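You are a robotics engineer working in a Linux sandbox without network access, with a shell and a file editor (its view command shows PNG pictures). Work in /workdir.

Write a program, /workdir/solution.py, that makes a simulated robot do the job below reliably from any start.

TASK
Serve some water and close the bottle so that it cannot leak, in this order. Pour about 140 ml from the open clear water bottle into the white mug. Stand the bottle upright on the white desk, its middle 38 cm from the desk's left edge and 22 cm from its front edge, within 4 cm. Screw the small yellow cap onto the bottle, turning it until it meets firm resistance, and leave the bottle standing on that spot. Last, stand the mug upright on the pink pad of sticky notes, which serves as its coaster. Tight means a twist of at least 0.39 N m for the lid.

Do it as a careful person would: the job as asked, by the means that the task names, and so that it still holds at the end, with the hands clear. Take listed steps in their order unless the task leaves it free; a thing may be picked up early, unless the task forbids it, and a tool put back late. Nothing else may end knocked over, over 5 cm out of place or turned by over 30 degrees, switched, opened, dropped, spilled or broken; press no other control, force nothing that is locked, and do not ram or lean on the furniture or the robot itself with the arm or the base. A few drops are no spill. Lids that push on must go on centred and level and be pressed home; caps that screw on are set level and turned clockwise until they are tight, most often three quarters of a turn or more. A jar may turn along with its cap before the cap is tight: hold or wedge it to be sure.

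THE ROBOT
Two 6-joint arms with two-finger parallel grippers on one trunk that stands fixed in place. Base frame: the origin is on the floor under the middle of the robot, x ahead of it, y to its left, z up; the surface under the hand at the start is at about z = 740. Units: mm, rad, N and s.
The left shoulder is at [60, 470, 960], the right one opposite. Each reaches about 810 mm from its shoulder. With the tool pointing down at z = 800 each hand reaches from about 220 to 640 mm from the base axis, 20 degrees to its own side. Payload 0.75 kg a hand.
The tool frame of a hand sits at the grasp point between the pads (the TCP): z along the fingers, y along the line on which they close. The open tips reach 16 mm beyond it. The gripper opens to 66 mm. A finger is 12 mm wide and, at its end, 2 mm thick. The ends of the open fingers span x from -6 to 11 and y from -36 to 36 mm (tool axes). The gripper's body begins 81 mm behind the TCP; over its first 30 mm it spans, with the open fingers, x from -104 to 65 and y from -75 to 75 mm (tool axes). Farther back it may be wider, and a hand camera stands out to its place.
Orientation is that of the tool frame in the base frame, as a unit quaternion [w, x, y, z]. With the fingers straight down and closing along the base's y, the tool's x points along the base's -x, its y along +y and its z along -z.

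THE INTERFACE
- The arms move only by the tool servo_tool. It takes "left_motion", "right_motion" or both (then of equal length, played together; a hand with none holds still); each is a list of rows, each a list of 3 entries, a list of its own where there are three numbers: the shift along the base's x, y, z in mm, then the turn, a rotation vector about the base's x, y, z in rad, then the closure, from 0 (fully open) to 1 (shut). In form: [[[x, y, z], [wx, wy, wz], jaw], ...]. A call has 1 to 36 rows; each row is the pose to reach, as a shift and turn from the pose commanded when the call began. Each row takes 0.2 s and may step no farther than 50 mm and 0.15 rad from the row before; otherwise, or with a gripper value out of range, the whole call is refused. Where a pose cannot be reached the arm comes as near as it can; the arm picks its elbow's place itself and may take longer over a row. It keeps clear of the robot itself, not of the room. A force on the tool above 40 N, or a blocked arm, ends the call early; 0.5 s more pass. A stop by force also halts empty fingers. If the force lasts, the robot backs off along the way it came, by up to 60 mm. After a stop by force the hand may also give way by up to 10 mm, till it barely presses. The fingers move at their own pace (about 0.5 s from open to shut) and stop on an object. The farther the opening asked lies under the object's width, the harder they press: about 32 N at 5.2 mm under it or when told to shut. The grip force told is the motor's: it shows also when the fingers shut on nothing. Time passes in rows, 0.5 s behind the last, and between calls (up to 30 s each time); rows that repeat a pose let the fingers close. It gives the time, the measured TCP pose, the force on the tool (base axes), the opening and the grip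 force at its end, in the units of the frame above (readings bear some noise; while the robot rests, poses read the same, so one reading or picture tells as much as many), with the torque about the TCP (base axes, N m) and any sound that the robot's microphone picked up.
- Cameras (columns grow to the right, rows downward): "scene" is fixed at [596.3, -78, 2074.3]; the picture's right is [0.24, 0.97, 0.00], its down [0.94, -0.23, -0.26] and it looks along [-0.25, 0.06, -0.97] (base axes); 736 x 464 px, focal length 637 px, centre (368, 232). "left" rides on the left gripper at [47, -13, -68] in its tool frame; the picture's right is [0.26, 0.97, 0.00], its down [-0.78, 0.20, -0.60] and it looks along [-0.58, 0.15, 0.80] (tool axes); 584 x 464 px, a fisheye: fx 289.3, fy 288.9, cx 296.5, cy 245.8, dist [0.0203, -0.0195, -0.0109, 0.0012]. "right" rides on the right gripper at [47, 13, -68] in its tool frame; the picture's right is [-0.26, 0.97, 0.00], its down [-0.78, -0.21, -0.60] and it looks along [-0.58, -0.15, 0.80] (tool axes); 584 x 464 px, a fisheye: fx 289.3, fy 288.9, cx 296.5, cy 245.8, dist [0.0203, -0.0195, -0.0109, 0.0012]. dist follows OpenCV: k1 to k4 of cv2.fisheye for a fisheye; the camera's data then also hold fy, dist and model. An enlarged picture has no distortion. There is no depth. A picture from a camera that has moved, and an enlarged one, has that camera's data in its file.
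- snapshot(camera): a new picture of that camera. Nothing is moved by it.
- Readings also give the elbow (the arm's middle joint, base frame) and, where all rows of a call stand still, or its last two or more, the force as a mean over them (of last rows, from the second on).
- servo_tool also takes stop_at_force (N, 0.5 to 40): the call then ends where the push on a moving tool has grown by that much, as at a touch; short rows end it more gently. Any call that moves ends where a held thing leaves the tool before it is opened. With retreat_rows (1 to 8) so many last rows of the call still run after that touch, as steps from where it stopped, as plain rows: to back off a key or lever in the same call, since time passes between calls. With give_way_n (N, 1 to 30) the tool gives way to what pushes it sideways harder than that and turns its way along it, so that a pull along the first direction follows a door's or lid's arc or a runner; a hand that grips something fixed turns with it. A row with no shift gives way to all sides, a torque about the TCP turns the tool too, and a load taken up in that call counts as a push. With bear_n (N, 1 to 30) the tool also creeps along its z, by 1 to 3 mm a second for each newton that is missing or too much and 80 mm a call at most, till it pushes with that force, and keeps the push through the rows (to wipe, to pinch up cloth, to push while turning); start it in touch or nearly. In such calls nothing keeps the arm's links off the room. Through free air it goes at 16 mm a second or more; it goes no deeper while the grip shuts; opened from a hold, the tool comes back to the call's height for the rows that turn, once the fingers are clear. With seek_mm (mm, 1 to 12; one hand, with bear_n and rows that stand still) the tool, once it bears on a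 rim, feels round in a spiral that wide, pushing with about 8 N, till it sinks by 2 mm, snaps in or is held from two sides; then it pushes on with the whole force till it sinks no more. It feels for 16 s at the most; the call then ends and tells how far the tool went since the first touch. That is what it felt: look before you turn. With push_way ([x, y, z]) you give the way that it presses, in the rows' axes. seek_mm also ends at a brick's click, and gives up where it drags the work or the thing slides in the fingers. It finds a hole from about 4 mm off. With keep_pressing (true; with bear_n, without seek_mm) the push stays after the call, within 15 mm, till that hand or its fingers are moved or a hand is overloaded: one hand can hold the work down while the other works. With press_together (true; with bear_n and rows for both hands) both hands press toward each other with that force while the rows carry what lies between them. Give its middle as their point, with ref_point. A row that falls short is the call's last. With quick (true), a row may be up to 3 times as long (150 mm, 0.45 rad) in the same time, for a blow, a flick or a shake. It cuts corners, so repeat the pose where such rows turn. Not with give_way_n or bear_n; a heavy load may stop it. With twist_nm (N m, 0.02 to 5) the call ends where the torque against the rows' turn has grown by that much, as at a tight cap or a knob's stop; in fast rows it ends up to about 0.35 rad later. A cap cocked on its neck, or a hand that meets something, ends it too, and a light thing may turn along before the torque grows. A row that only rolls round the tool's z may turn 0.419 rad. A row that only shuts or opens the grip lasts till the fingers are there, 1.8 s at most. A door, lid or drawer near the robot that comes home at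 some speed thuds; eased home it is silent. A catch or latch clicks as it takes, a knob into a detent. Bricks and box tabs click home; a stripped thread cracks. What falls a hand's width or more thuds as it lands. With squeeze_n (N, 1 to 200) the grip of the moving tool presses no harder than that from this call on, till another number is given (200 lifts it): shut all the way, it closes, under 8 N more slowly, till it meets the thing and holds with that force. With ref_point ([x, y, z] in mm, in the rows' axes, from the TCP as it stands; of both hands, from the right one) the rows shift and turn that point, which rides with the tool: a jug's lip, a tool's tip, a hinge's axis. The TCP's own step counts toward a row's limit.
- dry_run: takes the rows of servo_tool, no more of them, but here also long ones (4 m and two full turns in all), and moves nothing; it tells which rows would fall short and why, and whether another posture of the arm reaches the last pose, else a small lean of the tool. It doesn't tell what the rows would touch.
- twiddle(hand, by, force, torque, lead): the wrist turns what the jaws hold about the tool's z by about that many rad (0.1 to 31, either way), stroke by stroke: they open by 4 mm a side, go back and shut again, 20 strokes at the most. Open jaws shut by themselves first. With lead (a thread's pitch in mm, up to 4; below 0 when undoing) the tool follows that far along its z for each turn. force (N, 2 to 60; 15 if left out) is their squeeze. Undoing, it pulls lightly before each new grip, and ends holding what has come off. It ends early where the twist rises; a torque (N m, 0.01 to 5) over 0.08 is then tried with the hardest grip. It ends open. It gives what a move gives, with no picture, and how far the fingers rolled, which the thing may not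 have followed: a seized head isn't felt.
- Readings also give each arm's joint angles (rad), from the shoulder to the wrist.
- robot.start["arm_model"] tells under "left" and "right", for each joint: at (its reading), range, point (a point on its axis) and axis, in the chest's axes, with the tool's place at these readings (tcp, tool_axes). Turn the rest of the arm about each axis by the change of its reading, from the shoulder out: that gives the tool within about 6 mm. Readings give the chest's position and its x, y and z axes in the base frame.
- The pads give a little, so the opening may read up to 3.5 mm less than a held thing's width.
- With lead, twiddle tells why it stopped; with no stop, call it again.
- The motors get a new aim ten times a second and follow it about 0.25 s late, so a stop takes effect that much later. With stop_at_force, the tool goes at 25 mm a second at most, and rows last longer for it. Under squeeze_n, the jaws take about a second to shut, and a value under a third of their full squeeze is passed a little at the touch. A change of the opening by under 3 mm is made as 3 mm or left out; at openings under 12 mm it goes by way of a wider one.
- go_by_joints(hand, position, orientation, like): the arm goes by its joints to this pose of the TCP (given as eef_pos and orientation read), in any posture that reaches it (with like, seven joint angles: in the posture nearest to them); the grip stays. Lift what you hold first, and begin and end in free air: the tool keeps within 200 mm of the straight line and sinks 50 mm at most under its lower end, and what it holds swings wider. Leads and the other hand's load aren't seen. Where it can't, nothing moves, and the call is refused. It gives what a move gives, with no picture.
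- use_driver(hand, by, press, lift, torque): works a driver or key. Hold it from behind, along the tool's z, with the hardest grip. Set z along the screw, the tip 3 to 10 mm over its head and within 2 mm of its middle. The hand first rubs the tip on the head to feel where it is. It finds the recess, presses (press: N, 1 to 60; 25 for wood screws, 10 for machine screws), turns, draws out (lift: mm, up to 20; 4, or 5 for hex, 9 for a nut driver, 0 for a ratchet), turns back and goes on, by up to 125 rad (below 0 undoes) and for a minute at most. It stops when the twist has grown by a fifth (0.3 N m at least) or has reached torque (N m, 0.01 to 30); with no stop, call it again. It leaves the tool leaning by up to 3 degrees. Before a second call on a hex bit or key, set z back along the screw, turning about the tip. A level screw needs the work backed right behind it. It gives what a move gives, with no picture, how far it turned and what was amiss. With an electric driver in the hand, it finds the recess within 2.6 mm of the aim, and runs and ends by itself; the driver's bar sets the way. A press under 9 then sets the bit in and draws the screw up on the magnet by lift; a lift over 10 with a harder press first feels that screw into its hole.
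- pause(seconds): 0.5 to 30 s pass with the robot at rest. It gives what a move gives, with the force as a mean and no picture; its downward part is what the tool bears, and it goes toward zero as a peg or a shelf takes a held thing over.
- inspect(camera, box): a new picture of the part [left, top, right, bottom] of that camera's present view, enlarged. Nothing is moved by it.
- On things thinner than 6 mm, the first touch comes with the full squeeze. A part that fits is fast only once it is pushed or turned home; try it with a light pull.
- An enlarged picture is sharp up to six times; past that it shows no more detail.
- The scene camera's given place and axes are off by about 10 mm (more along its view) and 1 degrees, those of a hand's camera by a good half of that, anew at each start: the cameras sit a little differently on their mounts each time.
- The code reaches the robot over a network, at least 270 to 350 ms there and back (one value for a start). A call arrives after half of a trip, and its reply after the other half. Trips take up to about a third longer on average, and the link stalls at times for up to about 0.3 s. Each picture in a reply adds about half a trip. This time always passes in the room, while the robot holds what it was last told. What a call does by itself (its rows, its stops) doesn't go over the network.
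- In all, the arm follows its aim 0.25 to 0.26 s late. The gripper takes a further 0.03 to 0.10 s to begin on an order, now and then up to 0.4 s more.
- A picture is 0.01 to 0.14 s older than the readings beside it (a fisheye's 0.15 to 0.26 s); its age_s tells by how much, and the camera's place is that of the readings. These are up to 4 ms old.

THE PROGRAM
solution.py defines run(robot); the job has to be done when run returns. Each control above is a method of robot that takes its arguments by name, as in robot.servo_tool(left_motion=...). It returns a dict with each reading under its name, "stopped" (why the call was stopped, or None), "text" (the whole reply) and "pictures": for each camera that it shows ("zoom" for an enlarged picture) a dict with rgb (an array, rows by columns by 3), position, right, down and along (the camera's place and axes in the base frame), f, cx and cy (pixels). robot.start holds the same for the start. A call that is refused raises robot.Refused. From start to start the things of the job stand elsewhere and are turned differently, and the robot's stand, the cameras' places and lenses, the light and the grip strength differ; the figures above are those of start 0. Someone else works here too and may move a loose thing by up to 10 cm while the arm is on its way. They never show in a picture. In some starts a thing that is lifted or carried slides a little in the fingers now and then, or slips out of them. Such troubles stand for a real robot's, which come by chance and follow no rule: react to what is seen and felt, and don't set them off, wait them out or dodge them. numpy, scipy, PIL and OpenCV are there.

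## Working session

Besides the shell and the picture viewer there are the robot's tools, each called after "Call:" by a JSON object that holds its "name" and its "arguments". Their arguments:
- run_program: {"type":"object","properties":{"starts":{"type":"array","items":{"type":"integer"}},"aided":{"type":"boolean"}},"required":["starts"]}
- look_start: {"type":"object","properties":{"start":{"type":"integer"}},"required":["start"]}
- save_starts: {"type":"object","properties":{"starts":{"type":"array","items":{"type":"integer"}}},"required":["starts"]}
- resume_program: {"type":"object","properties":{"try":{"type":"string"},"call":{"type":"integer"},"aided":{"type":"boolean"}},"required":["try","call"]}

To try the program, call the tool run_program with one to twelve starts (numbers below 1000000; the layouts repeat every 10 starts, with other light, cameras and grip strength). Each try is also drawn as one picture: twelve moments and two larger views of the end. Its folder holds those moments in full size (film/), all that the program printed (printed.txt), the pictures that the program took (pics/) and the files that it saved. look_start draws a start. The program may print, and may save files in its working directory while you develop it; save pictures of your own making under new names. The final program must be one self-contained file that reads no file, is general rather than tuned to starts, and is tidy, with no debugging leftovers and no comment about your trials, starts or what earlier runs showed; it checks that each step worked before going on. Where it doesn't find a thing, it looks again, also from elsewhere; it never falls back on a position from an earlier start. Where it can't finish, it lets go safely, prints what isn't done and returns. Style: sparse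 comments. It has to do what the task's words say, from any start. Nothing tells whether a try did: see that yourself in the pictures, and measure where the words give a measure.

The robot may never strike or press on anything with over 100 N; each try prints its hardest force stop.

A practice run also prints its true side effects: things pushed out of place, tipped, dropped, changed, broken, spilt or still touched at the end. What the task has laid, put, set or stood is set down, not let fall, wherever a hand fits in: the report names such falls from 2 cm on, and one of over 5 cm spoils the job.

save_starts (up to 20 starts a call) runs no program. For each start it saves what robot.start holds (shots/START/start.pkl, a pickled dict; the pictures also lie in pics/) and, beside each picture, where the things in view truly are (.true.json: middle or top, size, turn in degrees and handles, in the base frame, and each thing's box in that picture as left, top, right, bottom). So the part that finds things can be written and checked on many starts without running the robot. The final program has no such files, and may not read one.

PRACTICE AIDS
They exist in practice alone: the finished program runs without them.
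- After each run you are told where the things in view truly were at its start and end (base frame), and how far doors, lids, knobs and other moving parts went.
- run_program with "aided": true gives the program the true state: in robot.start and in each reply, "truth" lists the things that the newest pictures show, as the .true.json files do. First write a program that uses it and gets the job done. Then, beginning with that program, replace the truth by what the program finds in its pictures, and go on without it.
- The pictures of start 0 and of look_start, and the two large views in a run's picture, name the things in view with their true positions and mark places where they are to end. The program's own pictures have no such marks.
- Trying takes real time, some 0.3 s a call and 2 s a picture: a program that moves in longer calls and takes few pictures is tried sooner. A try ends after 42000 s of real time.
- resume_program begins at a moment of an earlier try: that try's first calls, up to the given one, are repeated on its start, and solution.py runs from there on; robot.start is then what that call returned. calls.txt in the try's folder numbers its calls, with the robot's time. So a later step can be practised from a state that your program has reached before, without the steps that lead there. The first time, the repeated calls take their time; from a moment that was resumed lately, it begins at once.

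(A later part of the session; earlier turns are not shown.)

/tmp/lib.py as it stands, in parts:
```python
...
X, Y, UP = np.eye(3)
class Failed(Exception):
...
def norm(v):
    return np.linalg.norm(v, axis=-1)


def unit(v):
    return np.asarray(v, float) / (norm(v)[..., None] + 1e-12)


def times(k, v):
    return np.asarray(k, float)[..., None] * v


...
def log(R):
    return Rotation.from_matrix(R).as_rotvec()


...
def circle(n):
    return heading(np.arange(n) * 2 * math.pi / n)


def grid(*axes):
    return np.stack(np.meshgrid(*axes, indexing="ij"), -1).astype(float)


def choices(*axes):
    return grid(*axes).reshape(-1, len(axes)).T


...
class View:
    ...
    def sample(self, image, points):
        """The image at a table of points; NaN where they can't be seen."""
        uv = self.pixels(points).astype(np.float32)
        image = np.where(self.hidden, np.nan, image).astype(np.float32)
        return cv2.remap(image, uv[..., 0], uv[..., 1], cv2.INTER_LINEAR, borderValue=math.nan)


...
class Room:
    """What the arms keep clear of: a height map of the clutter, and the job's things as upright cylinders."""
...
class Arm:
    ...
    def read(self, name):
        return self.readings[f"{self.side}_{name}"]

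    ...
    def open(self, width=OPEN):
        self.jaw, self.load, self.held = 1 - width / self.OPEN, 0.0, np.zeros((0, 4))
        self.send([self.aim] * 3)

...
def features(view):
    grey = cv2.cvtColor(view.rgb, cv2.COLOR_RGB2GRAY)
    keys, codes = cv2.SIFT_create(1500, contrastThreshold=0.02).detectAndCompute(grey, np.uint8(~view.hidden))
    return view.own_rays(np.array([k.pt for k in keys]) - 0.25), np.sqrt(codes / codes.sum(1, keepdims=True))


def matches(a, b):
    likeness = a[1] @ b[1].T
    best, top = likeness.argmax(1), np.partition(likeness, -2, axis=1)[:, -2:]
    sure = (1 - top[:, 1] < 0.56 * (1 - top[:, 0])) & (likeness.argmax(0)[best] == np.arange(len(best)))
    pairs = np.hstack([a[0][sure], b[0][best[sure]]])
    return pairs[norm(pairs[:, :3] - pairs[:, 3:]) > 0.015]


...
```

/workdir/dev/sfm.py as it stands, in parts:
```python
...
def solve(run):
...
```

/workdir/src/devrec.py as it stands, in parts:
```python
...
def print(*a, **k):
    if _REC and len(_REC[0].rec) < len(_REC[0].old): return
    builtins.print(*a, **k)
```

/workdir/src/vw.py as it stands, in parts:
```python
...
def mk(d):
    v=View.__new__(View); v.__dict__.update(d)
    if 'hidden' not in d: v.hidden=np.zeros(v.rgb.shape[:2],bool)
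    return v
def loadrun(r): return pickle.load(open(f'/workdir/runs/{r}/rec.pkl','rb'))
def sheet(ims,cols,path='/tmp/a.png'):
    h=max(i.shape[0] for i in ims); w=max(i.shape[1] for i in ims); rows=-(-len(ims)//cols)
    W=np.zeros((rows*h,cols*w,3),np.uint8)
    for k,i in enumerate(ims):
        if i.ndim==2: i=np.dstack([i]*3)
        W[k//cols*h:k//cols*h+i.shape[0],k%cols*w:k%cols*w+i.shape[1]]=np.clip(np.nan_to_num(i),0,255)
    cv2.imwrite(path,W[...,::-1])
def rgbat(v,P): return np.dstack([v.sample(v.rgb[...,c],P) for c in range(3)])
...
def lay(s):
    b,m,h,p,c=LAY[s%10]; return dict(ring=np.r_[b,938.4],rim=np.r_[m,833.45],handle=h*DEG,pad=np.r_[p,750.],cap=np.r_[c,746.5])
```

View /tmp/a.png

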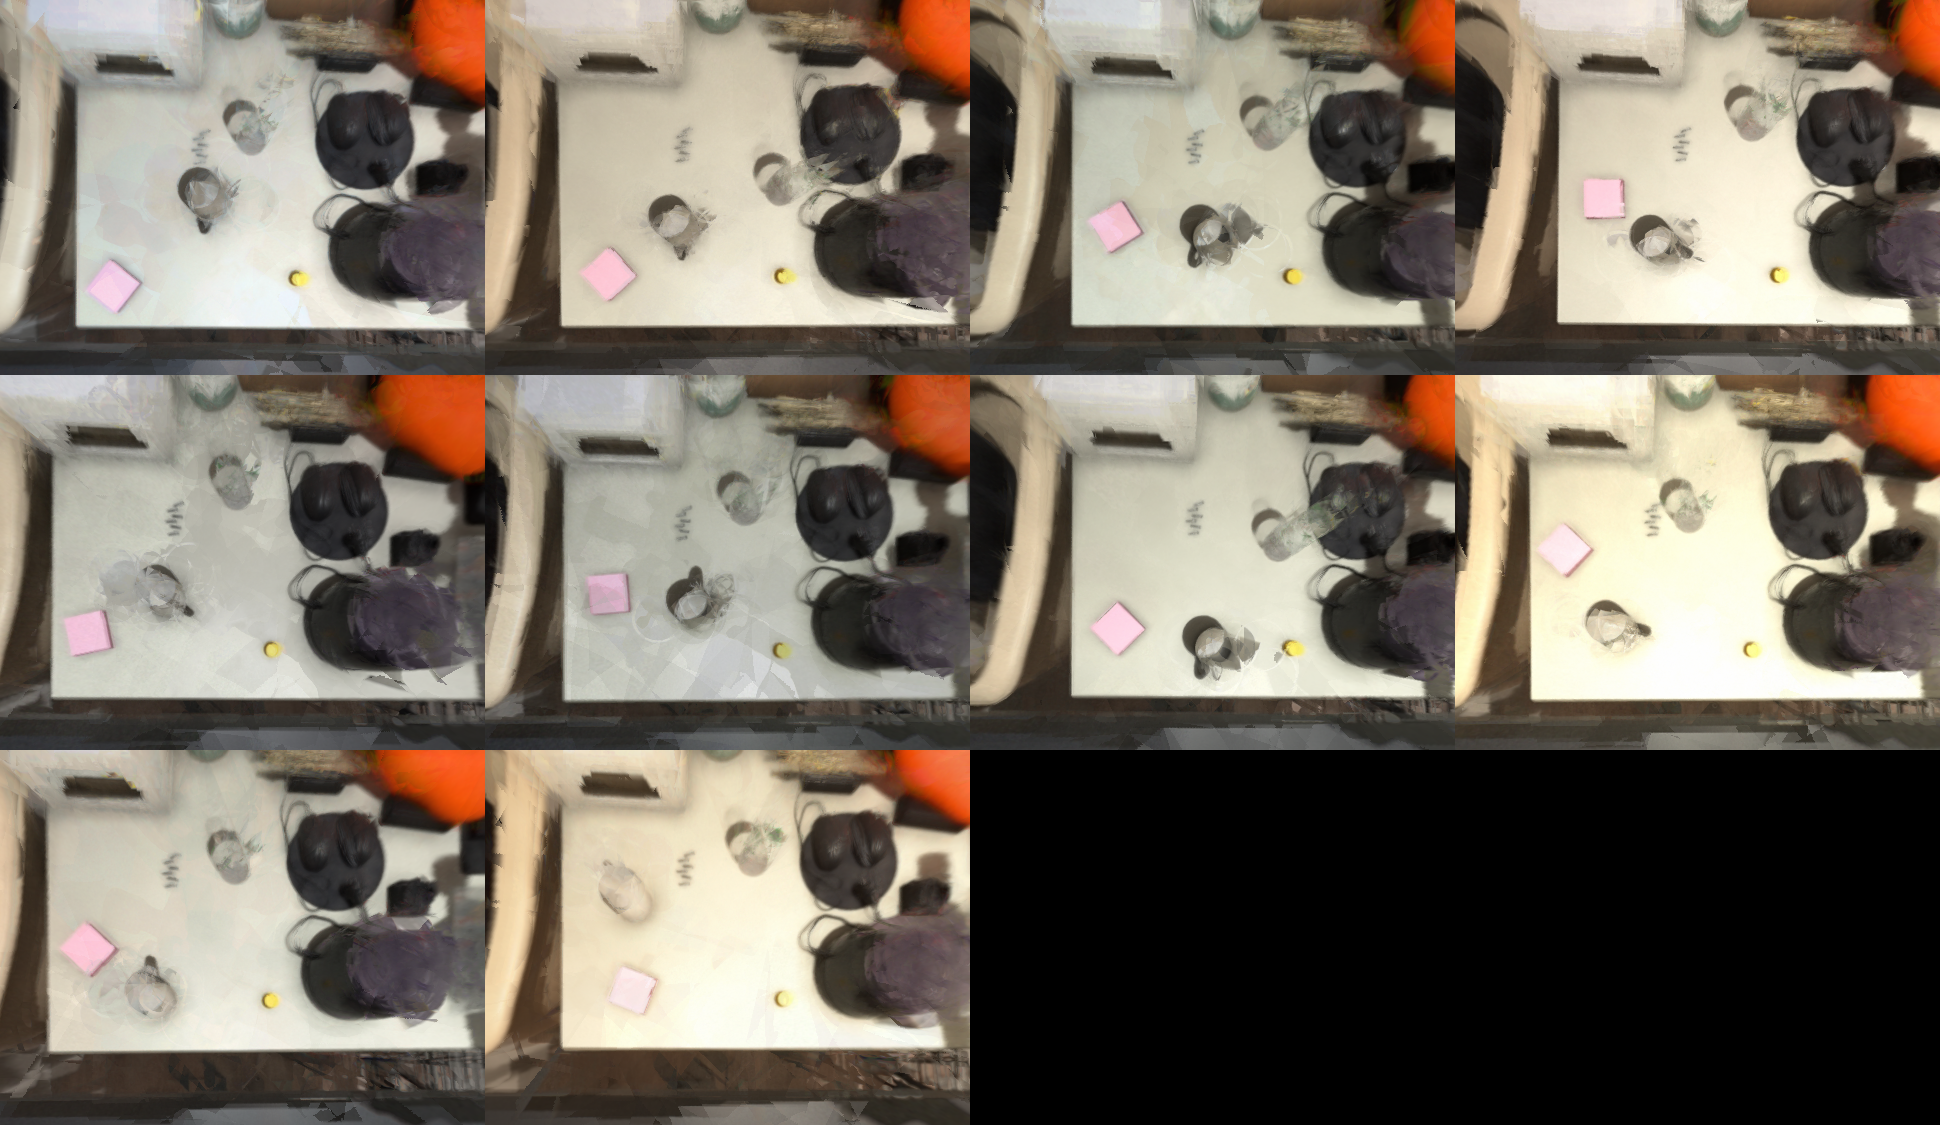

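```bash
cd /workdir; cat > src/d_see.py <<'EOF'


# ---------------------------------------------------------------- seeing

def channels(view):
    return cv2.split(cv2.GaussianBlur(view.rgb.astype(np.float32), (0, 0), 0.8))


def yellowness(view):
    r, g, b = channels(view)
    return np.clip((np.minimum(r, g) - b - 0.5 * np.maximum(0.7 * r - g, 0)) / (np.maximum(r, g) + 15), 0.15, 0.55) * 6


def pinkness(view):
    r, g, b = channels(view)
    return (np.minimum((r + b) / 2, np.minimum(r, b) + 10) - g) / (r + 80)


def lightness(view):
    return np.log(sum(channels(view)) + 20) * 6


def plan_cells(centre, span, cell):
    """A level table of points round a centre."""
    return grid(*[np.arange(-s, s + 1, cell) for s in np.broadcast_to(span, 2)], [0])[:, :, 0] + centre


def median_over(views, image, cells):
    stack = np.ma.masked_invalid([view.sample(image(view), cells) for view in views])
    return np.ma.median(stack, axis=0).filled(np.nan)


class Round:
    """A round thing, known by the outline along which an image is higher inside than outside."""

    def __init__(self, image, radius, thickness, height, clear):
        self.image, self.radius, self.thickness, self.height, self.clear = image, radius, thickness, height, clear

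    def outline(self, sight, axis):
        """Points on the outline of a short cylinder seen along the sight, and the way out from each."""
        out = circle(48) @ Rotation.align_vectors([axis], [UP])[0].as_matrix().T
        points = out * self.radius - times(np.sign((sight @ axis) * (out @ sight)), axis * self.thickness / 2)
        way = unit(np.cross(np.cross(axis, out), sight))
        return points, times(np.sign((points * way).sum(1)), way)

    def locate(self, views, guess, span, axis=UP):
        """The best place within the span of the guess, and how clear the outline is there."""
        images, best, span = [self.image(v) for v in views], np.array(guess, float), np.array(span, float)
        step = max(1.0, (np.prod(2 * span + 1) * len(views) / 12000) ** (1 / np.count_nonzero(span)))
        while True:
            places = best + choices(*[np.arange(-(s // step), s // step + 1) * step for s in span]).T
            score, seen = np.zeros(len(places)), np.zeros(len(places))
            for view, image in zip(views, images):
                points, way = self.outline(best - view.p, axis)
                gap = max(0.8, 0.7 * step, 1.3 * norm(best - view.p) / view.f[0])
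                inner, outer = (view.sample(image, places[:, None] + points + way * gap * k) for k in (-1, 1))
                rise = np.tanh(inner - outer)
                score += np.nan_to_num(np.maximum(rise, -0.3 * rise)).mean(1)
                seen += np.isfinite(rise).mean(1)
            score /= np.maximum(seen, max(1, 0.4 * len(views)))
            best = places[score.argmax()]
            if step < 0.25:
                return best, score.max()
            span, step = np.minimum(span, 2.1 * step), step / 2.5

    def search(self, views, centre, span, depth):
        """Tries the likeliest few places of a wide, level field."""
        cell, border = 1.5, 30
        cells = plan_cells(centre, np.add(span, border * cell), cell)
        points, way = self.outline(-UP, UP)
        reach = min(3, self.thickness / 2)
        steps = np.round(np.stack([points - way * reach, points + way * (reach + 1)], 1)[::2, :, :2] / cell).astype(int)
        rows, columns = np.subtract(cells.shape[:2], 2 * border)
        votes = np.zeros((rows, columns))
        for view in views:
            image, score = view.sample(self.image(view), cells), 0
            for pair in steps + border:
                inner, outer = (image[i:i + rows, j:j + columns] for i, j in pair)
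                score = score + np.fmin(np.fmax(inner - outer, -0.2), 0.7)
            votes += ndimage.maximum_filter(np.maximum(score, 0), 3 + 2 * (len(views) > 1))
        peaks = np.argwhere((votes == ndimage.maximum_filter(votes, 21)) & (votes > 0))
        peaks = peaks[np.argsort(-votes[tuple(peaks.T)])[:4]] + border
        return max([self.locate(views, cells[i, j], (6, 6, depth)) for i, j in peaks] + [(centre, 0)], key=lambda f: f[1])


class Rim(Round):
    def outline(self, sight, axis):
        out = circle(60)
        way = unit(np.cross(np.cross(UP, out), unit(sight) * 250 + out * self.radius))
        return np.vstack([out * self.radius + way * k * self.thickness / 2 for k in (1, -1)]), np.vstack([way, -way])


# Each with the height of its middle when it stands on the desk, and the score from which it counts as seen.
RING = Round(yellowness, 15.5, 4.6, 198.4, 0.25)  # the yellow ring under the bottle's thread
CAP = Round(yellowness, 15.2, 10.5, 6.5, 0.45)
RIM = Rim(lightness, 37.8, 3.1, 93.5, 0.4)


def find_pad(views, centre, span):
    """The middle of a pink square of the pad's size, or None."""
    cells = plan_cells(centre, span, 2)
    pink = np.nan_to_num(median_over(views, pinkness, cells))
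    smooth = ndimage.median_filter(pink, 15)
    peak = np.unravel_index(ndimage.uniform_filter(smooth, 19).argmax(), pink.shape)
    parts = ndimage.label(ndimage.binary_opening(pink > max(0.4 * smooth[peak], 0.012), iterations=2))[0]
    if not parts[peak]:
        return None
    (i, j), sides, _ = cv2.minAreaRect(np.argwhere(parts == parts[peak]).astype(np.float32))
    return cells[round(i), round(j)] if 30 < min(sides) and max(sides) < 48 else None


def desk_corner(views, level):
    """The desk's front left corner, and the ways along its left and its front edge."""
    cells = plan_cells([400, 50, level], (330, 450), 2)
    light = np.nan_to_num(median_over(views, lightness, cells))
    lines = []
    for image, axis, sign in ((light, 0, 1), (light.T, 1, -1)):
        rise = np.clip(sign * (np.roll(image, -2, 0) - np.roll(image, 2, 0)), 0, 3)
        rise[:3] = rise[-3:] = 0
        n = np.arange(image.shape[1])
        sums = np.array([ndimage.map_coordinates(rise, np.broadcast_arrays(
            np.arange(len(image))[:, None] + slope * (n - n.mean()), n), order=1).sum(1) for slope in SLOPES])
        k, i = np.unravel_index(ndimage.gaussian_filter(sums, 1).argmax(), sums.shape)
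        if sums[k, i] < 200:
            raise Failed("the desk's edges weren't found")
        lines.append((np.take(cells, i, axis).mean(0), unit(np.eye(3)[1 - axis] + np.eye(3)[axis] * SLOPES[k])))
    (on_front, along_front), (on_left, along_left) = lines
    t = np.linalg.solve(np.column_stack([along_front, -along_left])[:2], (on_left - on_front)[:2])[0]
    return on_front + t * along_front, along_left, -along_front


SLOPES = np.linspace(-0.2, 0.2, 81)
EOF
cat > src/lib.sh <<'EOF'
cd /workdir/src; cat a_geo.py b_arm.py c_cal.py d_see.py $(ls e_job.py 2>/dev/null) > /tmp/lib.py
EOF
sh src/lib.sh; cat > /tmp/m.py <<'EOF'
import sys; sys.path.insert(0,'/workdir/src')
from vw import *
for s in range(10,20):
    V=[mk(v) for v in loadrun(f'019_start{s}')['V']['survey']]
    T=lay(s); t=time.time()
    out=[]
    c,sc=CAP.search(V,np.array([440,20,746.5]),(250,330),20); out.append(('cap',c-T['cap'],sc)); desk=c[2]-6.5
    c,sc=RING.search(V,np.array([440,20,desk+198.4]),(280,330),10); out.append(('ring',c-T['ring'],sc))
    c,sc=RIM.search(V,np.array([440,20,desk+93.5]),(250,330),10); out.append(('rim',c-T['rim'],sc))
    p=find_pad(V,np.array([440,20,desk+10]),(280,380))
    co,a,b=desk_corner(V,desk)
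    print(s,*[f'{n} {d} {sc:.2f}' for n,d,sc in out],'pad',None if p is None else p-T['pad'],'goal',(co+220*a+380*b-T['cap'])[:2]-[120,60],round(time.time()-t,1))
EOF
python3 /tmp/m.py
```

```text
10 cap [-5.73 -1.23  0.72] 0.70 ring [-6.08 -2.58  2.88] 0.48 rim [-5.78 -1.67  2.65] 0.63 pad [-5.   -3.    0.72] goal [-6.66 -2.  ] 23.5
11 cap [-1.16  0.85  4.64] 0.84 ring [-3.89  2.31  6.5 ] 0.57 rim [-4.75  0.97  6.03] 0.68 pad [-3.   -2.    4.64] goal [-0.67 -1.75] 20.5
12 cap [-1.85 -0.98 -1.13] 0.81 ring [-2.26 -1.8  -0.32] 0.51 rim [-3.06 -0.3   1.47] 0.66 pad [-2.   -2.   -1.13] goal [-2.18 -1.98] 20.1
13 cap [ 0.37 -2.32  1.17] 0.81 ring [ 0.57 -4.61  1.17] 0.52 rim [ 1.35 -4.78  3.36] 0.66 pad [ 0.   -5.    1.17] goal [ 0.92 -6.09] 20.9
14 cap [ 2.52 -1.52  1.38] 0.80 ring [ 2.05 -2.7   1.66] 0.52 rim [ 2.37 -2.36  3.45] 0.68 pad [ 4.   -4.    1.38] goal [ 2. -4.] 21.0
15 cap [0.13 1.66 0.  ] 0.64 ring [-0.17  4.95 -4.3 ] 0.50 rim [-0.41  0.85 -1.58] 0.59 pad [-6. -3.  0.] goal [ 0.05 -5.89] 21.1
16 cap [ 4.96  0.33 -0.87] 0.79 ring [ 5.7  -0.55 -1.29] 0.53 rim [4.3  0.78 0.39] 0.66 pad [ 7.    0.   -0.87] goal [ 4.9  -2.11] 20.8
17 cap [ 1.38 -0.12  0.52] 0.70 ring [-0.1   1.39  3.21] 0.55 rim [ 0.53 -0.47  2.49] 0.50 pad None goal [0.65 0.19] 21.1
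18 cap [-1.21  2.52  1.4 ] 0.82 ring [-3.17  3.3   3.56] 0.52 rim [-2.59  1.72  4.34] 0.60 pad [-4.   3.   1.4] goal [-1.24  4.34] 21.2
19 cap [ 2.61 -1.67  0.31] 0.55 ring [ 1.11 -2.89  1.95] 0.47 rim [ 2.67 -2.45  4.55] 0.50 pad None goal [ 2. -2.] 17.8
```

```bash
cd /tmp; cat > /tmp/m.py <<'EOF'
import sys; sys.path.insert(0,'/workdir/src')
from vw import *
ims=[]
for s in (10,15,17,19):
    V=[mk(v) for v in loadrun(f'019_start{s}')['V']['survey']]
    T=lay(s)
    cells=plan_cells(np.array([440,20,750.]),(280,380),2)
    ims.append(median_over(V,pinkness,cells)[::-1,::-1]*1500+60)
    for v in V[::2]:
        P=np.array([[T['pad'],T['pad']+[0,-80,0],T['cap']+[46,-154,120],T['cap']]])
        print(s,rgbat(v,P)[0].round().tolist())
sheet(ims,4)
EOF
python3 /tmp/m.py
```

```text
10 [[nan, nan, nan], [nan, nan, nan], [73.0, 65.0, 83.0], [nan, nan, nan]]
10 [[235.0, 197.0, 230.0], [204.0, 213.0, 210.0], [nan, nan, nan], [nan, nan, nan]]
10 [[236.0, 196.0, 230.0], [201.0, 211.0, 207.0], [nan, nan, nan], [nan, nan, nan]]
10 [[255.0, 252.0, 255.0], [253.0, 255.0, 255.0], [nan, nan, nan], [254.0, 254.0, 193.0]]
10 [[nan, nan, nan], [219.0, 229.0, 229.0], [75.0, 67.0, 87.0], [106.0, 83.0, 29.0]]
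10 [[nan, nan, nan], [nan, nan, nan], [97.0, 85.0, 98.0], [nan, nan, nan]]
10 [[238.0, 190.0, 209.0], [210.0, 206.0, 195.0], [79.0, 67.0, 79.0], [234.0, 216.0, 96.0]]
10 [[nan, nan, nan], [nan, nan, nan], [85.0, 73.0, 83.0], [nan, nan, nan]]
10 [[nan, nan, nan], [nan, nan, nan], [96.0, 86.0, 94.0], [255.0, 240.0, 105.0]]
15 [[240.0, 217.0, 239.0], [199.0, 200.0, 194.0], [nan, nan, nan], [nan, nan, nan]]
15 [[230.0, 185.0, 208.0], [129.0, 131.0, 118.0], [nan, nan, nan], [nan, nan, nan]]
15 [[216.0, 172.0, 194.0], [183.0, 184.0, 173.0], [nan, nan, nan], [nan, nan, nan]]
15 [[240.0, 216.0, 238.0], [220.0, 220.0, 223.0], [42.0, 41.0, 38.0], [235.0, 237.0, 178.0]]
15 [[254.0, 248.0, 254.0], [105.0, 97.0, 86.0], [nan, nan, nan], [125.0, 94.0, 28.0]]
15 [[175.0, 146.0, 158.0], [164.0, 165.0, 153.0], [71.0, 63.0, 75.0], [nan, nan, nan]]
15 [[187.0, 168.0, 177.0], [178.0, 178.0, 166.0], [65.0, 57.0, 67.0], [186.0, 187.0, 113.0]]
15 [[nan, nan, nan], [186.0, 187.0, 172.0], [70.0, 61.0, 75.0], [nan, nan, nan]]
15 [[nan, nan, nan], [nan, nan, nan], [61.0, 55.0, 62.0], [187.0, 185.0, 94.0]]
17 [[254.0, 235.0, 239.0], [255.0, 250.0, 214.0], [nan, nan, nan], [nan, nan, nan]]
17 [[255.0, 241.0, 243.0], [134.0, 117.0, 93.0], [nan, nan, nan], [nan, nan, nan]]
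17 [[255.0, 244.0, 248.0], [255.0, 255.0, 220.0], [nan, nan, nan], [nan, nan, nan]]
17 [[255.0, 232.0, 237.0], [254.0, 240.0, 204.0], [35.0, 25.0, 26.0], [254.0, 252.0, 180.0]]
17 [[252.0, 233.0, 237.0], [250.0, 243.0, 205.0], [nan, nan, nan], [129.0, 90.0, 17.0]]
17 [[255.0, 255.0, 255.0], [255.0, 255.0, 238.0], [77.0, 64.0, 73.0], [nan, nan, nan]]
17 [[255.0, 230.0, 233.0], [252.0, 247.0, 209.0], [97.0, 82.0, 90.0], [254.0, 255.0, 153.0]]
17 [[nan, nan, nan], [110.0, 101.0, 79.0], [87.0, 70.0, 81.0], [nan, nan, nan]]
17 [[nan, nan, nan], [nan, nan, nan], [89.0, 73.0, 81.0], [255.0, 254.0, 147.0]]
19 [[nan, nan, nan], [nan, nan, nan], [159.0, 140.0, 143.0], [nan, nan, nan]]
19 [[251.0, 231.0, 229.0], [251.0, 240.0, 214.0], [nan, nan, nan], [nan, nan, nan]]
19 [[245.0, 228.0, 226.0], [248.0, 238.0, 213.0], [nan, nan, nan], [nan, nan, nan]]
19 [[245.0, 229.0, 228.0], [246.0, 237.0, 214.0], [nan, nan, nan], [241.0, 235.0, 180.0]]
19 [[250.0, 233.0, 230.0], [112.0, 92.0, 71.0], [111.0, 92.0, 97.0], [248.0, 242.0, 180.0]]
19 [[157.0, 97.0, 97.0], [nan, nan, nan], [102.0, 86.0, 97.0], [nan, nan, nan]]
19 [[255.0, 248.0, 252.0], [254.0, 252.0, 237.0], [95.0, 77.0, 88.0], [254.0, 253.0, 176.0]]
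19 [[nan, nan, nan], [255.0, 253.0, 231.0], [88.0, 73.0, 83.0], [nan, nan, nan]]
19 [[nan, nan, nan], [nan, nan, nan], [95.0, 77.0, 86.0], [255.0, 255.0, 176.0]]
```

View /tmp/a.png

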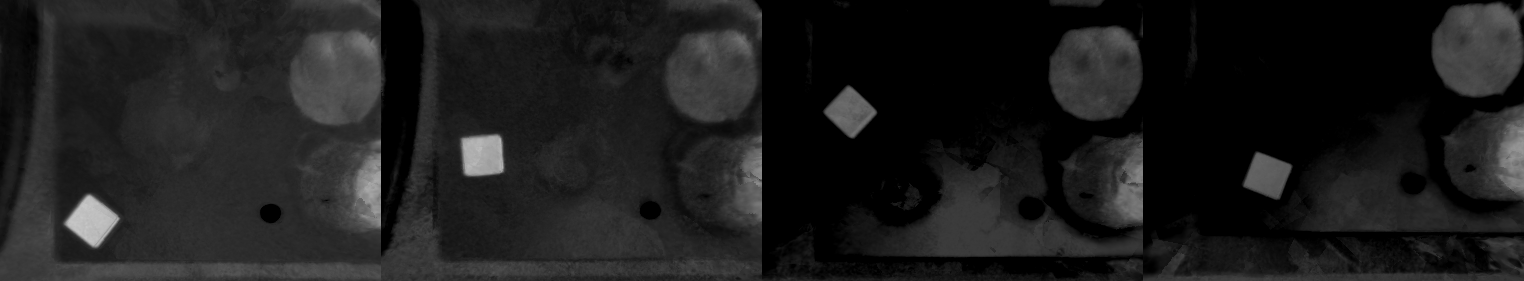

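```bash
cd /workdir; python3 - <<'EOF'
import re
s=open('src/d_see.py').read()
a=s.index('def find_pad'); b=s.index('def desk_corner')
s=s[:a]+'''def find_pad(views, centre, span):
    """The middle of a square of the pad's size that is pinker than what lies round it, or None."""
    cells = plan_cells(centre, span, 2)
    pink = median_over(views, pinkness, cells)
    pink = np.where(np.isnan(pink), np.percentile(pink[np.isfinite(pink)].tolist() + [0], 30), pink)
    inside, around = ndimage.minimum_filter(ndimage.uniform_filter(pink, 5), 17), ndimage.uniform_filter(pink, 71)
    rise = ndimage.uniform_filter(inside - around, 5)
    peaks = np.argwhere((rise == ndimage.maximum_filter(rise, 31)) & (rise > 0.008))
    for peak in map(tuple, peaks[np.argsort(-rise[tuple(peaks.T)])[:5]]):
        parts = ndimage.label(ndimage.binary_opening(pink > around[peak] + 0.45 * rise[peak], iterations=2))[0]
        blob = np.argwhere(parts == parts[peak])
        (i, j), sides, _ = cv2.minAreaRect(blob.astype(np.float32))
        if parts[peak] and 31 < min(sides) and max(sides) < 47 and len(blob) > 0.8 * np.prod(sides):
            return cells[round(i), round(j)]


'''+s[b:]
s+='''

def clutter(views, desk):
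    """Which cells of the room are filled: those that hardly any view shows to be bright, from the desk upward."""
    cells = (Room.CELLS + UP * desk).reshape(len(Room.CELLS), -1, 3)
    bright = 0
    for view in views:
        grey = cv2.erode(view.rgb.min(2), np.ones((3, 3), np.uint8))
        bright += view.sample(grey, cells) > 0.5 * np.percentile(view.rgb.min(2), 85)
    solid = (bright < 2).reshape(Room.CELLS.shape[:3]) & (Room.CELLS[..., 2] < Room.TALLEST)
    return np.logical_and.accumulate(solid, axis=2)
'''
open('src/d_see.py','w').write(s)
EOF
sh src/lib.sh; cat > /tmp/m.py <<'EOF'
import sys; sys.path.insert(0,'/workdir/src')
from vw import *
ims=[]
for s in range(10,20):
    V=[mk(v) for v in loadrun(f'019_start{s}')['V']['survey']]
    T=lay(s); t=time.time()
    p=find_pad(V,np.array([440,20,750]),(280,380))
    one=[find_pad([v],T['pad']+[30,-40,0],150) for v in V]
    print(s,None if p is None else p-T['pad'],[None if p is None else int(norm(p-T['pad'])) for p in one],time.time()-t); t=time.time()
    h=clutter(V,740).sum(2)*10.; print(time.time()-t)
    im=cv2.applyColorMap(cv2.resize(np.uint8(h[::-1,::-1]*1.15),None,fx=4,fy=4,interpolation=0),cv2.COLORMAP_JET)[...,::-1].copy()
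    f=lambda p:(int((495-p[1])*.4),int((795-p[0])*.4))
    cv2.circle(im,f(T['cap']+[46,-154,0]),35,(255,255,255)); cv2.circle(im,f(T['ring']),13,(255,255,255)); cv2.circle(im,f(T['rim']),16,(255,255,255)); cv2.circle(im,f(T['cap']),6,(255,255,255))
    ims.append(im)
    if s==10: print(h[20:70:2,20:64:2].astype(int))
sheet(ims,4)
EOF
python3 /tmp/m.py
```

```text
10 [-5. -3.  0.] [None, 4, 4, None, 5, 7, 5, None, None, 2, None, None, None, None, None, 2, None, None] 0.437640905380249
0.7767941951751709
[[ 30   0   0   0   0   0   0   0   0   0   0   0   0   0   0   0   0   0   0   0   0   0]
 [ 20  30   0   0   0   0   0   0   0   0   0   0   0   0   0   0   0   0   0   0   0   0]
 [ 10  10   0   0   0   0   0   0   0   0   0   0   0   0   0   0   0   0   0   0   0   0]
 [  0  10  30   0   0  10   0  20  40  70  90 110   0   0   0   0   0   0   0   0   0   0]
 [  0  10  20   0  50  60  70  80  90 100 110 120  50   0   0   0   0   0   0   0   0   0]
 [  0  10  30   0  40  60  70  70  80 100   0   0 120 130 150   0   0   0   0   0   0   0]
 [  0  20  40   0  20  40 100 110  90 100 110 120 140  70 140   0   0   0   0   0   0   0]
 [ 20  30  40  40  60  70  90  80 110 120 130 150 160 170 150   0   0   0   0   0   0   0]
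 [ 60  20  10  30  50  70  90 110 110 120 130 120 150  50 140   0   0   0   0   0   0   0]
 [  0   0   0  10  40  60  80 100 120 130 150 160 160 170 110   0   0   0   0   0   0   0]
 [  0   0   0   0  10  30  60  90 110 120 130 130 150 160  70   0   0   0   0   0   0   0]
 [  0   0   0   0   0  10  10  70  80  90 100 110  60  50   0   0   0   0   0   0   0   0]
 [  0   0   0   0   0   0   0  30   0   0  10  20  20   0   0   0   0   0   0   0   0   0]
 [  0   0   0  20  40  60  80   0   0   0   0   0   0  10  10   0   0   0   0   0   0   0]
 [  0   0   0  20  50  70  80   0   0  20  40  70  80  90   0   0   0   0   0   0   0   0]
 [  0   0   0  30  50  60  60   0  10  30  50  60  80  90 100   0   0   0   0   0   0   0]
 [  0   0   0  10  30  20  20  10  20  30  50  60  70  80 100 110   0   0   0   0   0   0]
 [  0   0   0   0   0   0   0  10  30  40  50  60  70  90 100  90   0   0   0   0   0   0]
 [  0   0   0   0   0   0   0  10  30  40  50  60  80  90  30  70  80   0   0   0   0   0]
 [  0   0   0   0   0   0   0  10  30  40  30  90  80   0  50  60  60   0   0   0   0   0]
 [  0   0   0   0   0   0   0  10  30  40  50  70  70  70  70  40   0   0   0   0   0   0]
 [  0 210   0   0   0   0   0   0  20  40  50  50  50  40  50   0   0   0   0   0   0   0]
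 [210 210 210 210 210 210 210   0  10  30  40  30  30  30  30   0   0   0   0   0   0   0]
 [210 210 210 210 210 210 210   0   0  10  10  10  10  10   0   0   0   0   0   0   0   0]
 [210 210 210 210 210 210 210   0   0   0   0   0   0   0   0   0   0   0   0   0   0   0]]
11 [-3.  0.  0.] [None, 2, 4, None, 2, 4, 2, None, None, 2, None, 2, 2, None, None, 2, None, None] 0.4565622806549072
0.7683358192443848
12 [-2. -2.  0.] [5, 4, 4, None, 6, 5, 5, None, 2, 2, None, 4, 2, 2, 123, 4, None, None] 0.4461383819580078
0.7763292789459229
13 [ 0. -5.  0.] [6, 6, 7, None, 6, 6, 6, 7, 6, 4, 4, 2, 2, 4, None, None, None, None] 0.4557008743286133
0.7942366600036621
14 [ 4. -2.  0.] [None, 4, 5, None, 10, 7, 7, None, None, 4, None, 2, None, None, None, None, None, None] 0.4353952407836914
0.7776503562927246
15 [-6. -3.  0.] [11, 8, 7, None, 6, 14, 8, None, 7, 4, None, 8, 8, 4, None, None, None, None] 0.43863630294799805
0.7718620300292969
16 [7. 0. 0.] [None, 13, 6, None, 10, 7, 7, 8, 6, 6, None, 4, 6, 13, None, 8, None, None] 0.4364957809448242
0.7877914905548096
17 [-2.  0.  0.] [2, 2, 0, 5, 2, 2, 2, None, 2, 2, 2, 2, 2, 2, None, None, None, None] 0.4462103843688965
0.8847696781158447
18 [-4.  3.  0.] [8, 5, 4, 4, 4, 8, 4, None, 6, None, 5, 5, None, 4, None, None, None, None] 0.4303159713745117
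0.8067102432250977
19 [ 3. -3.  0.] [None, 7, 4, None, 5, 4, 4, None, 5, 4, None, 2, 2, 5, None, None, None, None] 0.43783044815063477
0.772658109664917
```

View /tmp/a.png

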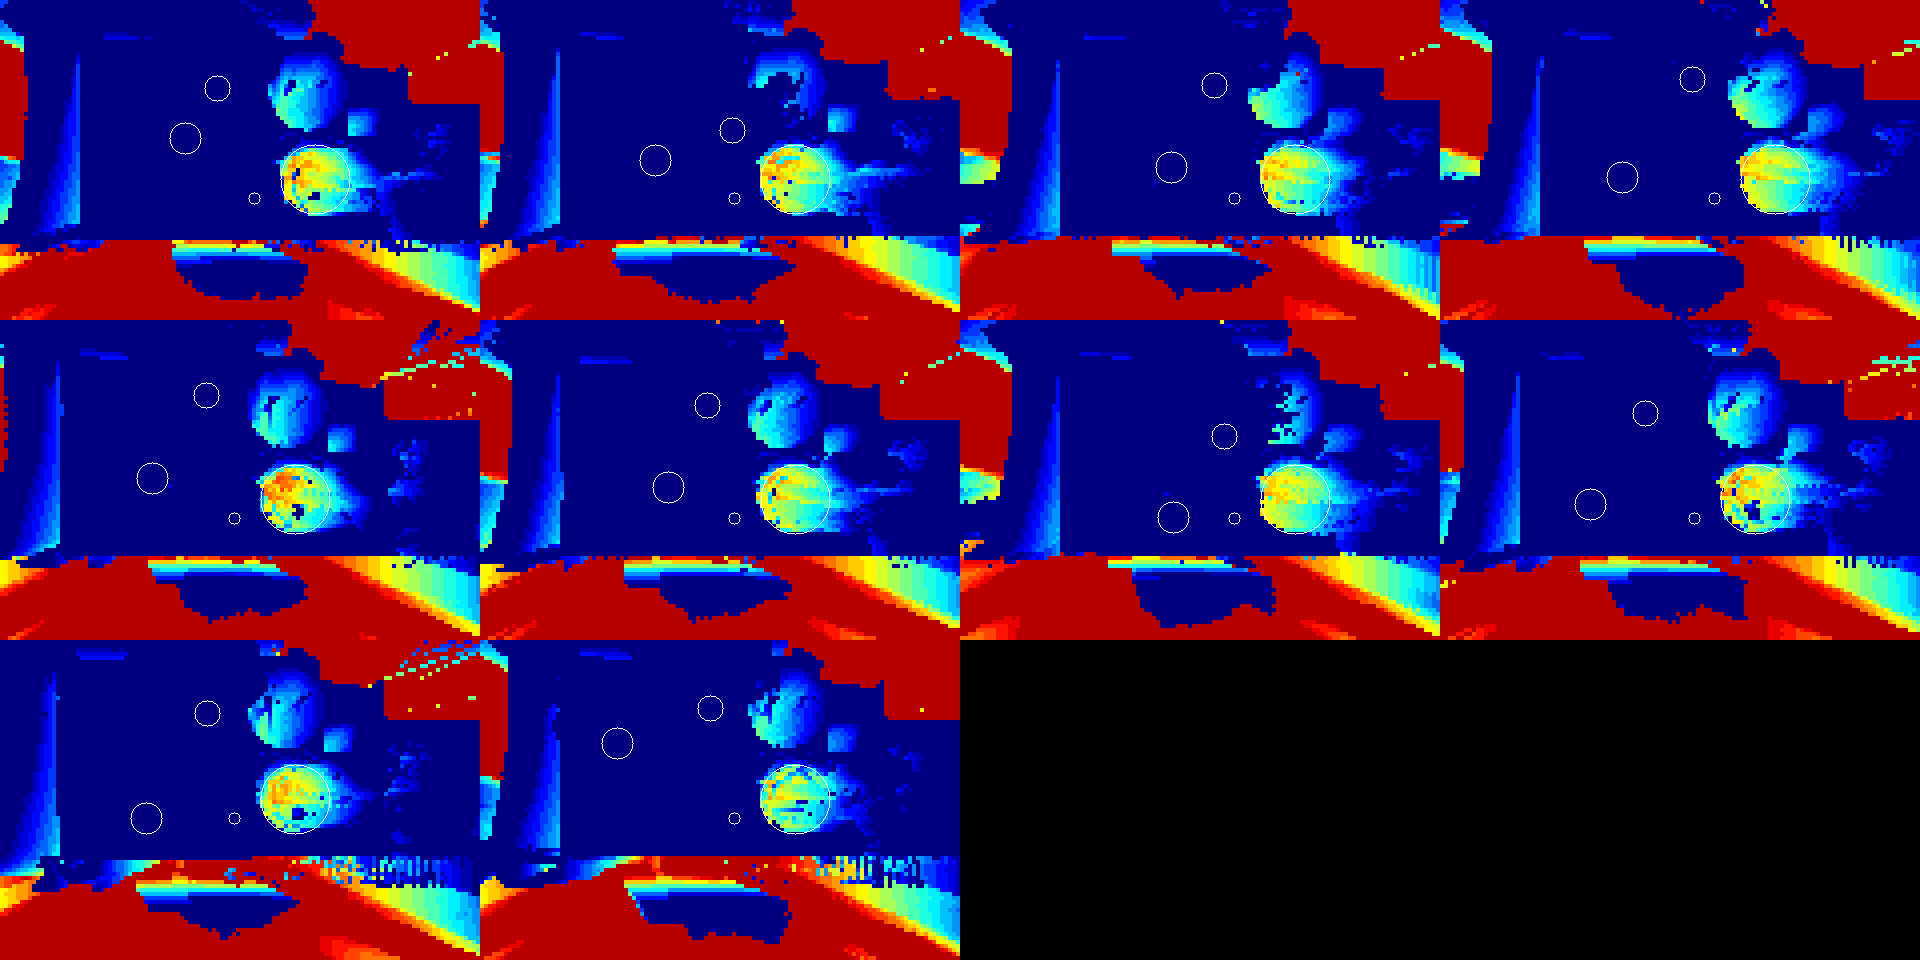

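```bash
cd /workdir; cat > /tmp/m.py <<'EOF'
import sys; sys.path.insert(0,'/workdir/src')
from vw import *
ims=[]
for s in (10,13,17,19):
    V=[mk(v) for v in loadrun(f'019_start{s}')['V']['survey']]
    T=lay(s); t=time.time()
    found=[features(v) for v in V]; P=[]
    for i,j in itertools.combinations(range(18),2):
        m=matches(found[i],found[j])
        if len(m)<5: continue
        a,b=m[:,:3]@V[i].R.T,m[:,3:]@V[j].R.T
        n=np.cross(a,b); d=V[j].p-V[i].p
        ta=(np.cross(d,b)*n).sum(1)/(n*n).sum(1); tb=(np.cross(d,a)*n).sum(1)/(n*n).sum(1)
        A,B=V[i].p+times(ta,a),V[j].p+times(tb,b)
        ok=(norm(A-B)<1.5)&(norm(n)>0.2)&(ta>0)&(tb>0)
        P.append(A[ok])
    P=np.vstack(P); print(len(P))
    im=np.zeros((640,960,3),np.uint8)
    f=lambda p:(int((495-p[1])*.8),int((795-p[0])*.8))
    for p in P[np.argsort(P[:,2])]:
        if p[2]>700:
            c=cv2.applyColorMap(np.uint8([[np.clip((p[2]-740)*1.15,0,255)]]),cv2.COLORMAP_JET)[0,0,::-1]
            cv2.circle(im,f(p),3,tuple(map(int,c)),-1)
    cv2.circle(im,f(T['cap']+[46,-154,0]),70,(255,255,255)); cv2.circle(im,f(T['ring']),26,(255,255,255)); cv2.circle(im,f(T['rim']),32,(255,255,255)); cv2.circle(im,f(T['cap']),12,(255,255,255))
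    ims.append(im)
    q=P[(P[:,0]<190)&(P[:,0]>-100)&(np.abs(P[:,1])<300)]; print(q[np.argsort(q[:,2])][::max(1,len(q)//12)])
    q=P[(P[:,0]>T['cap'][0]+370)&(P[:,1]>T['cap'][1]+190)&(P[:,1]<T['cap'][1]+440)]; print('box',np.percentile(q[:,2],[50,90,99]),np.percentile(q[:,0],[1,10,50]))
    q=P[(P[:,1]>T['cap'][1]+445)&(P[:,0]>200)&(P[:,1]<600)]; print('chair',np.percentile(q[:,2],[50,90,99]))
sheet(ims,2)
EOF
python3 /tmp/m.py
```

```text
1773
[]
box [826.84 834.4  844.5 ] [671.7  675.88 705.24]
chair [ 987.16 1018.83 1032.12]
1237
[]
box [825.33 831.47 840.33] [670.59 675.18 705.04]
chair [ 961.7   985.27 1008.97]
1651
[]
box [829.39 837.12 850.  ] [670.49 678.38 789.34]
chair [ 964.92  988.65 1024.47]
1681
[]
box [775.91 829.48 832.78] [720.33 723.8  739.16]
chair [ 983.49 1015.77 1020.41]
```

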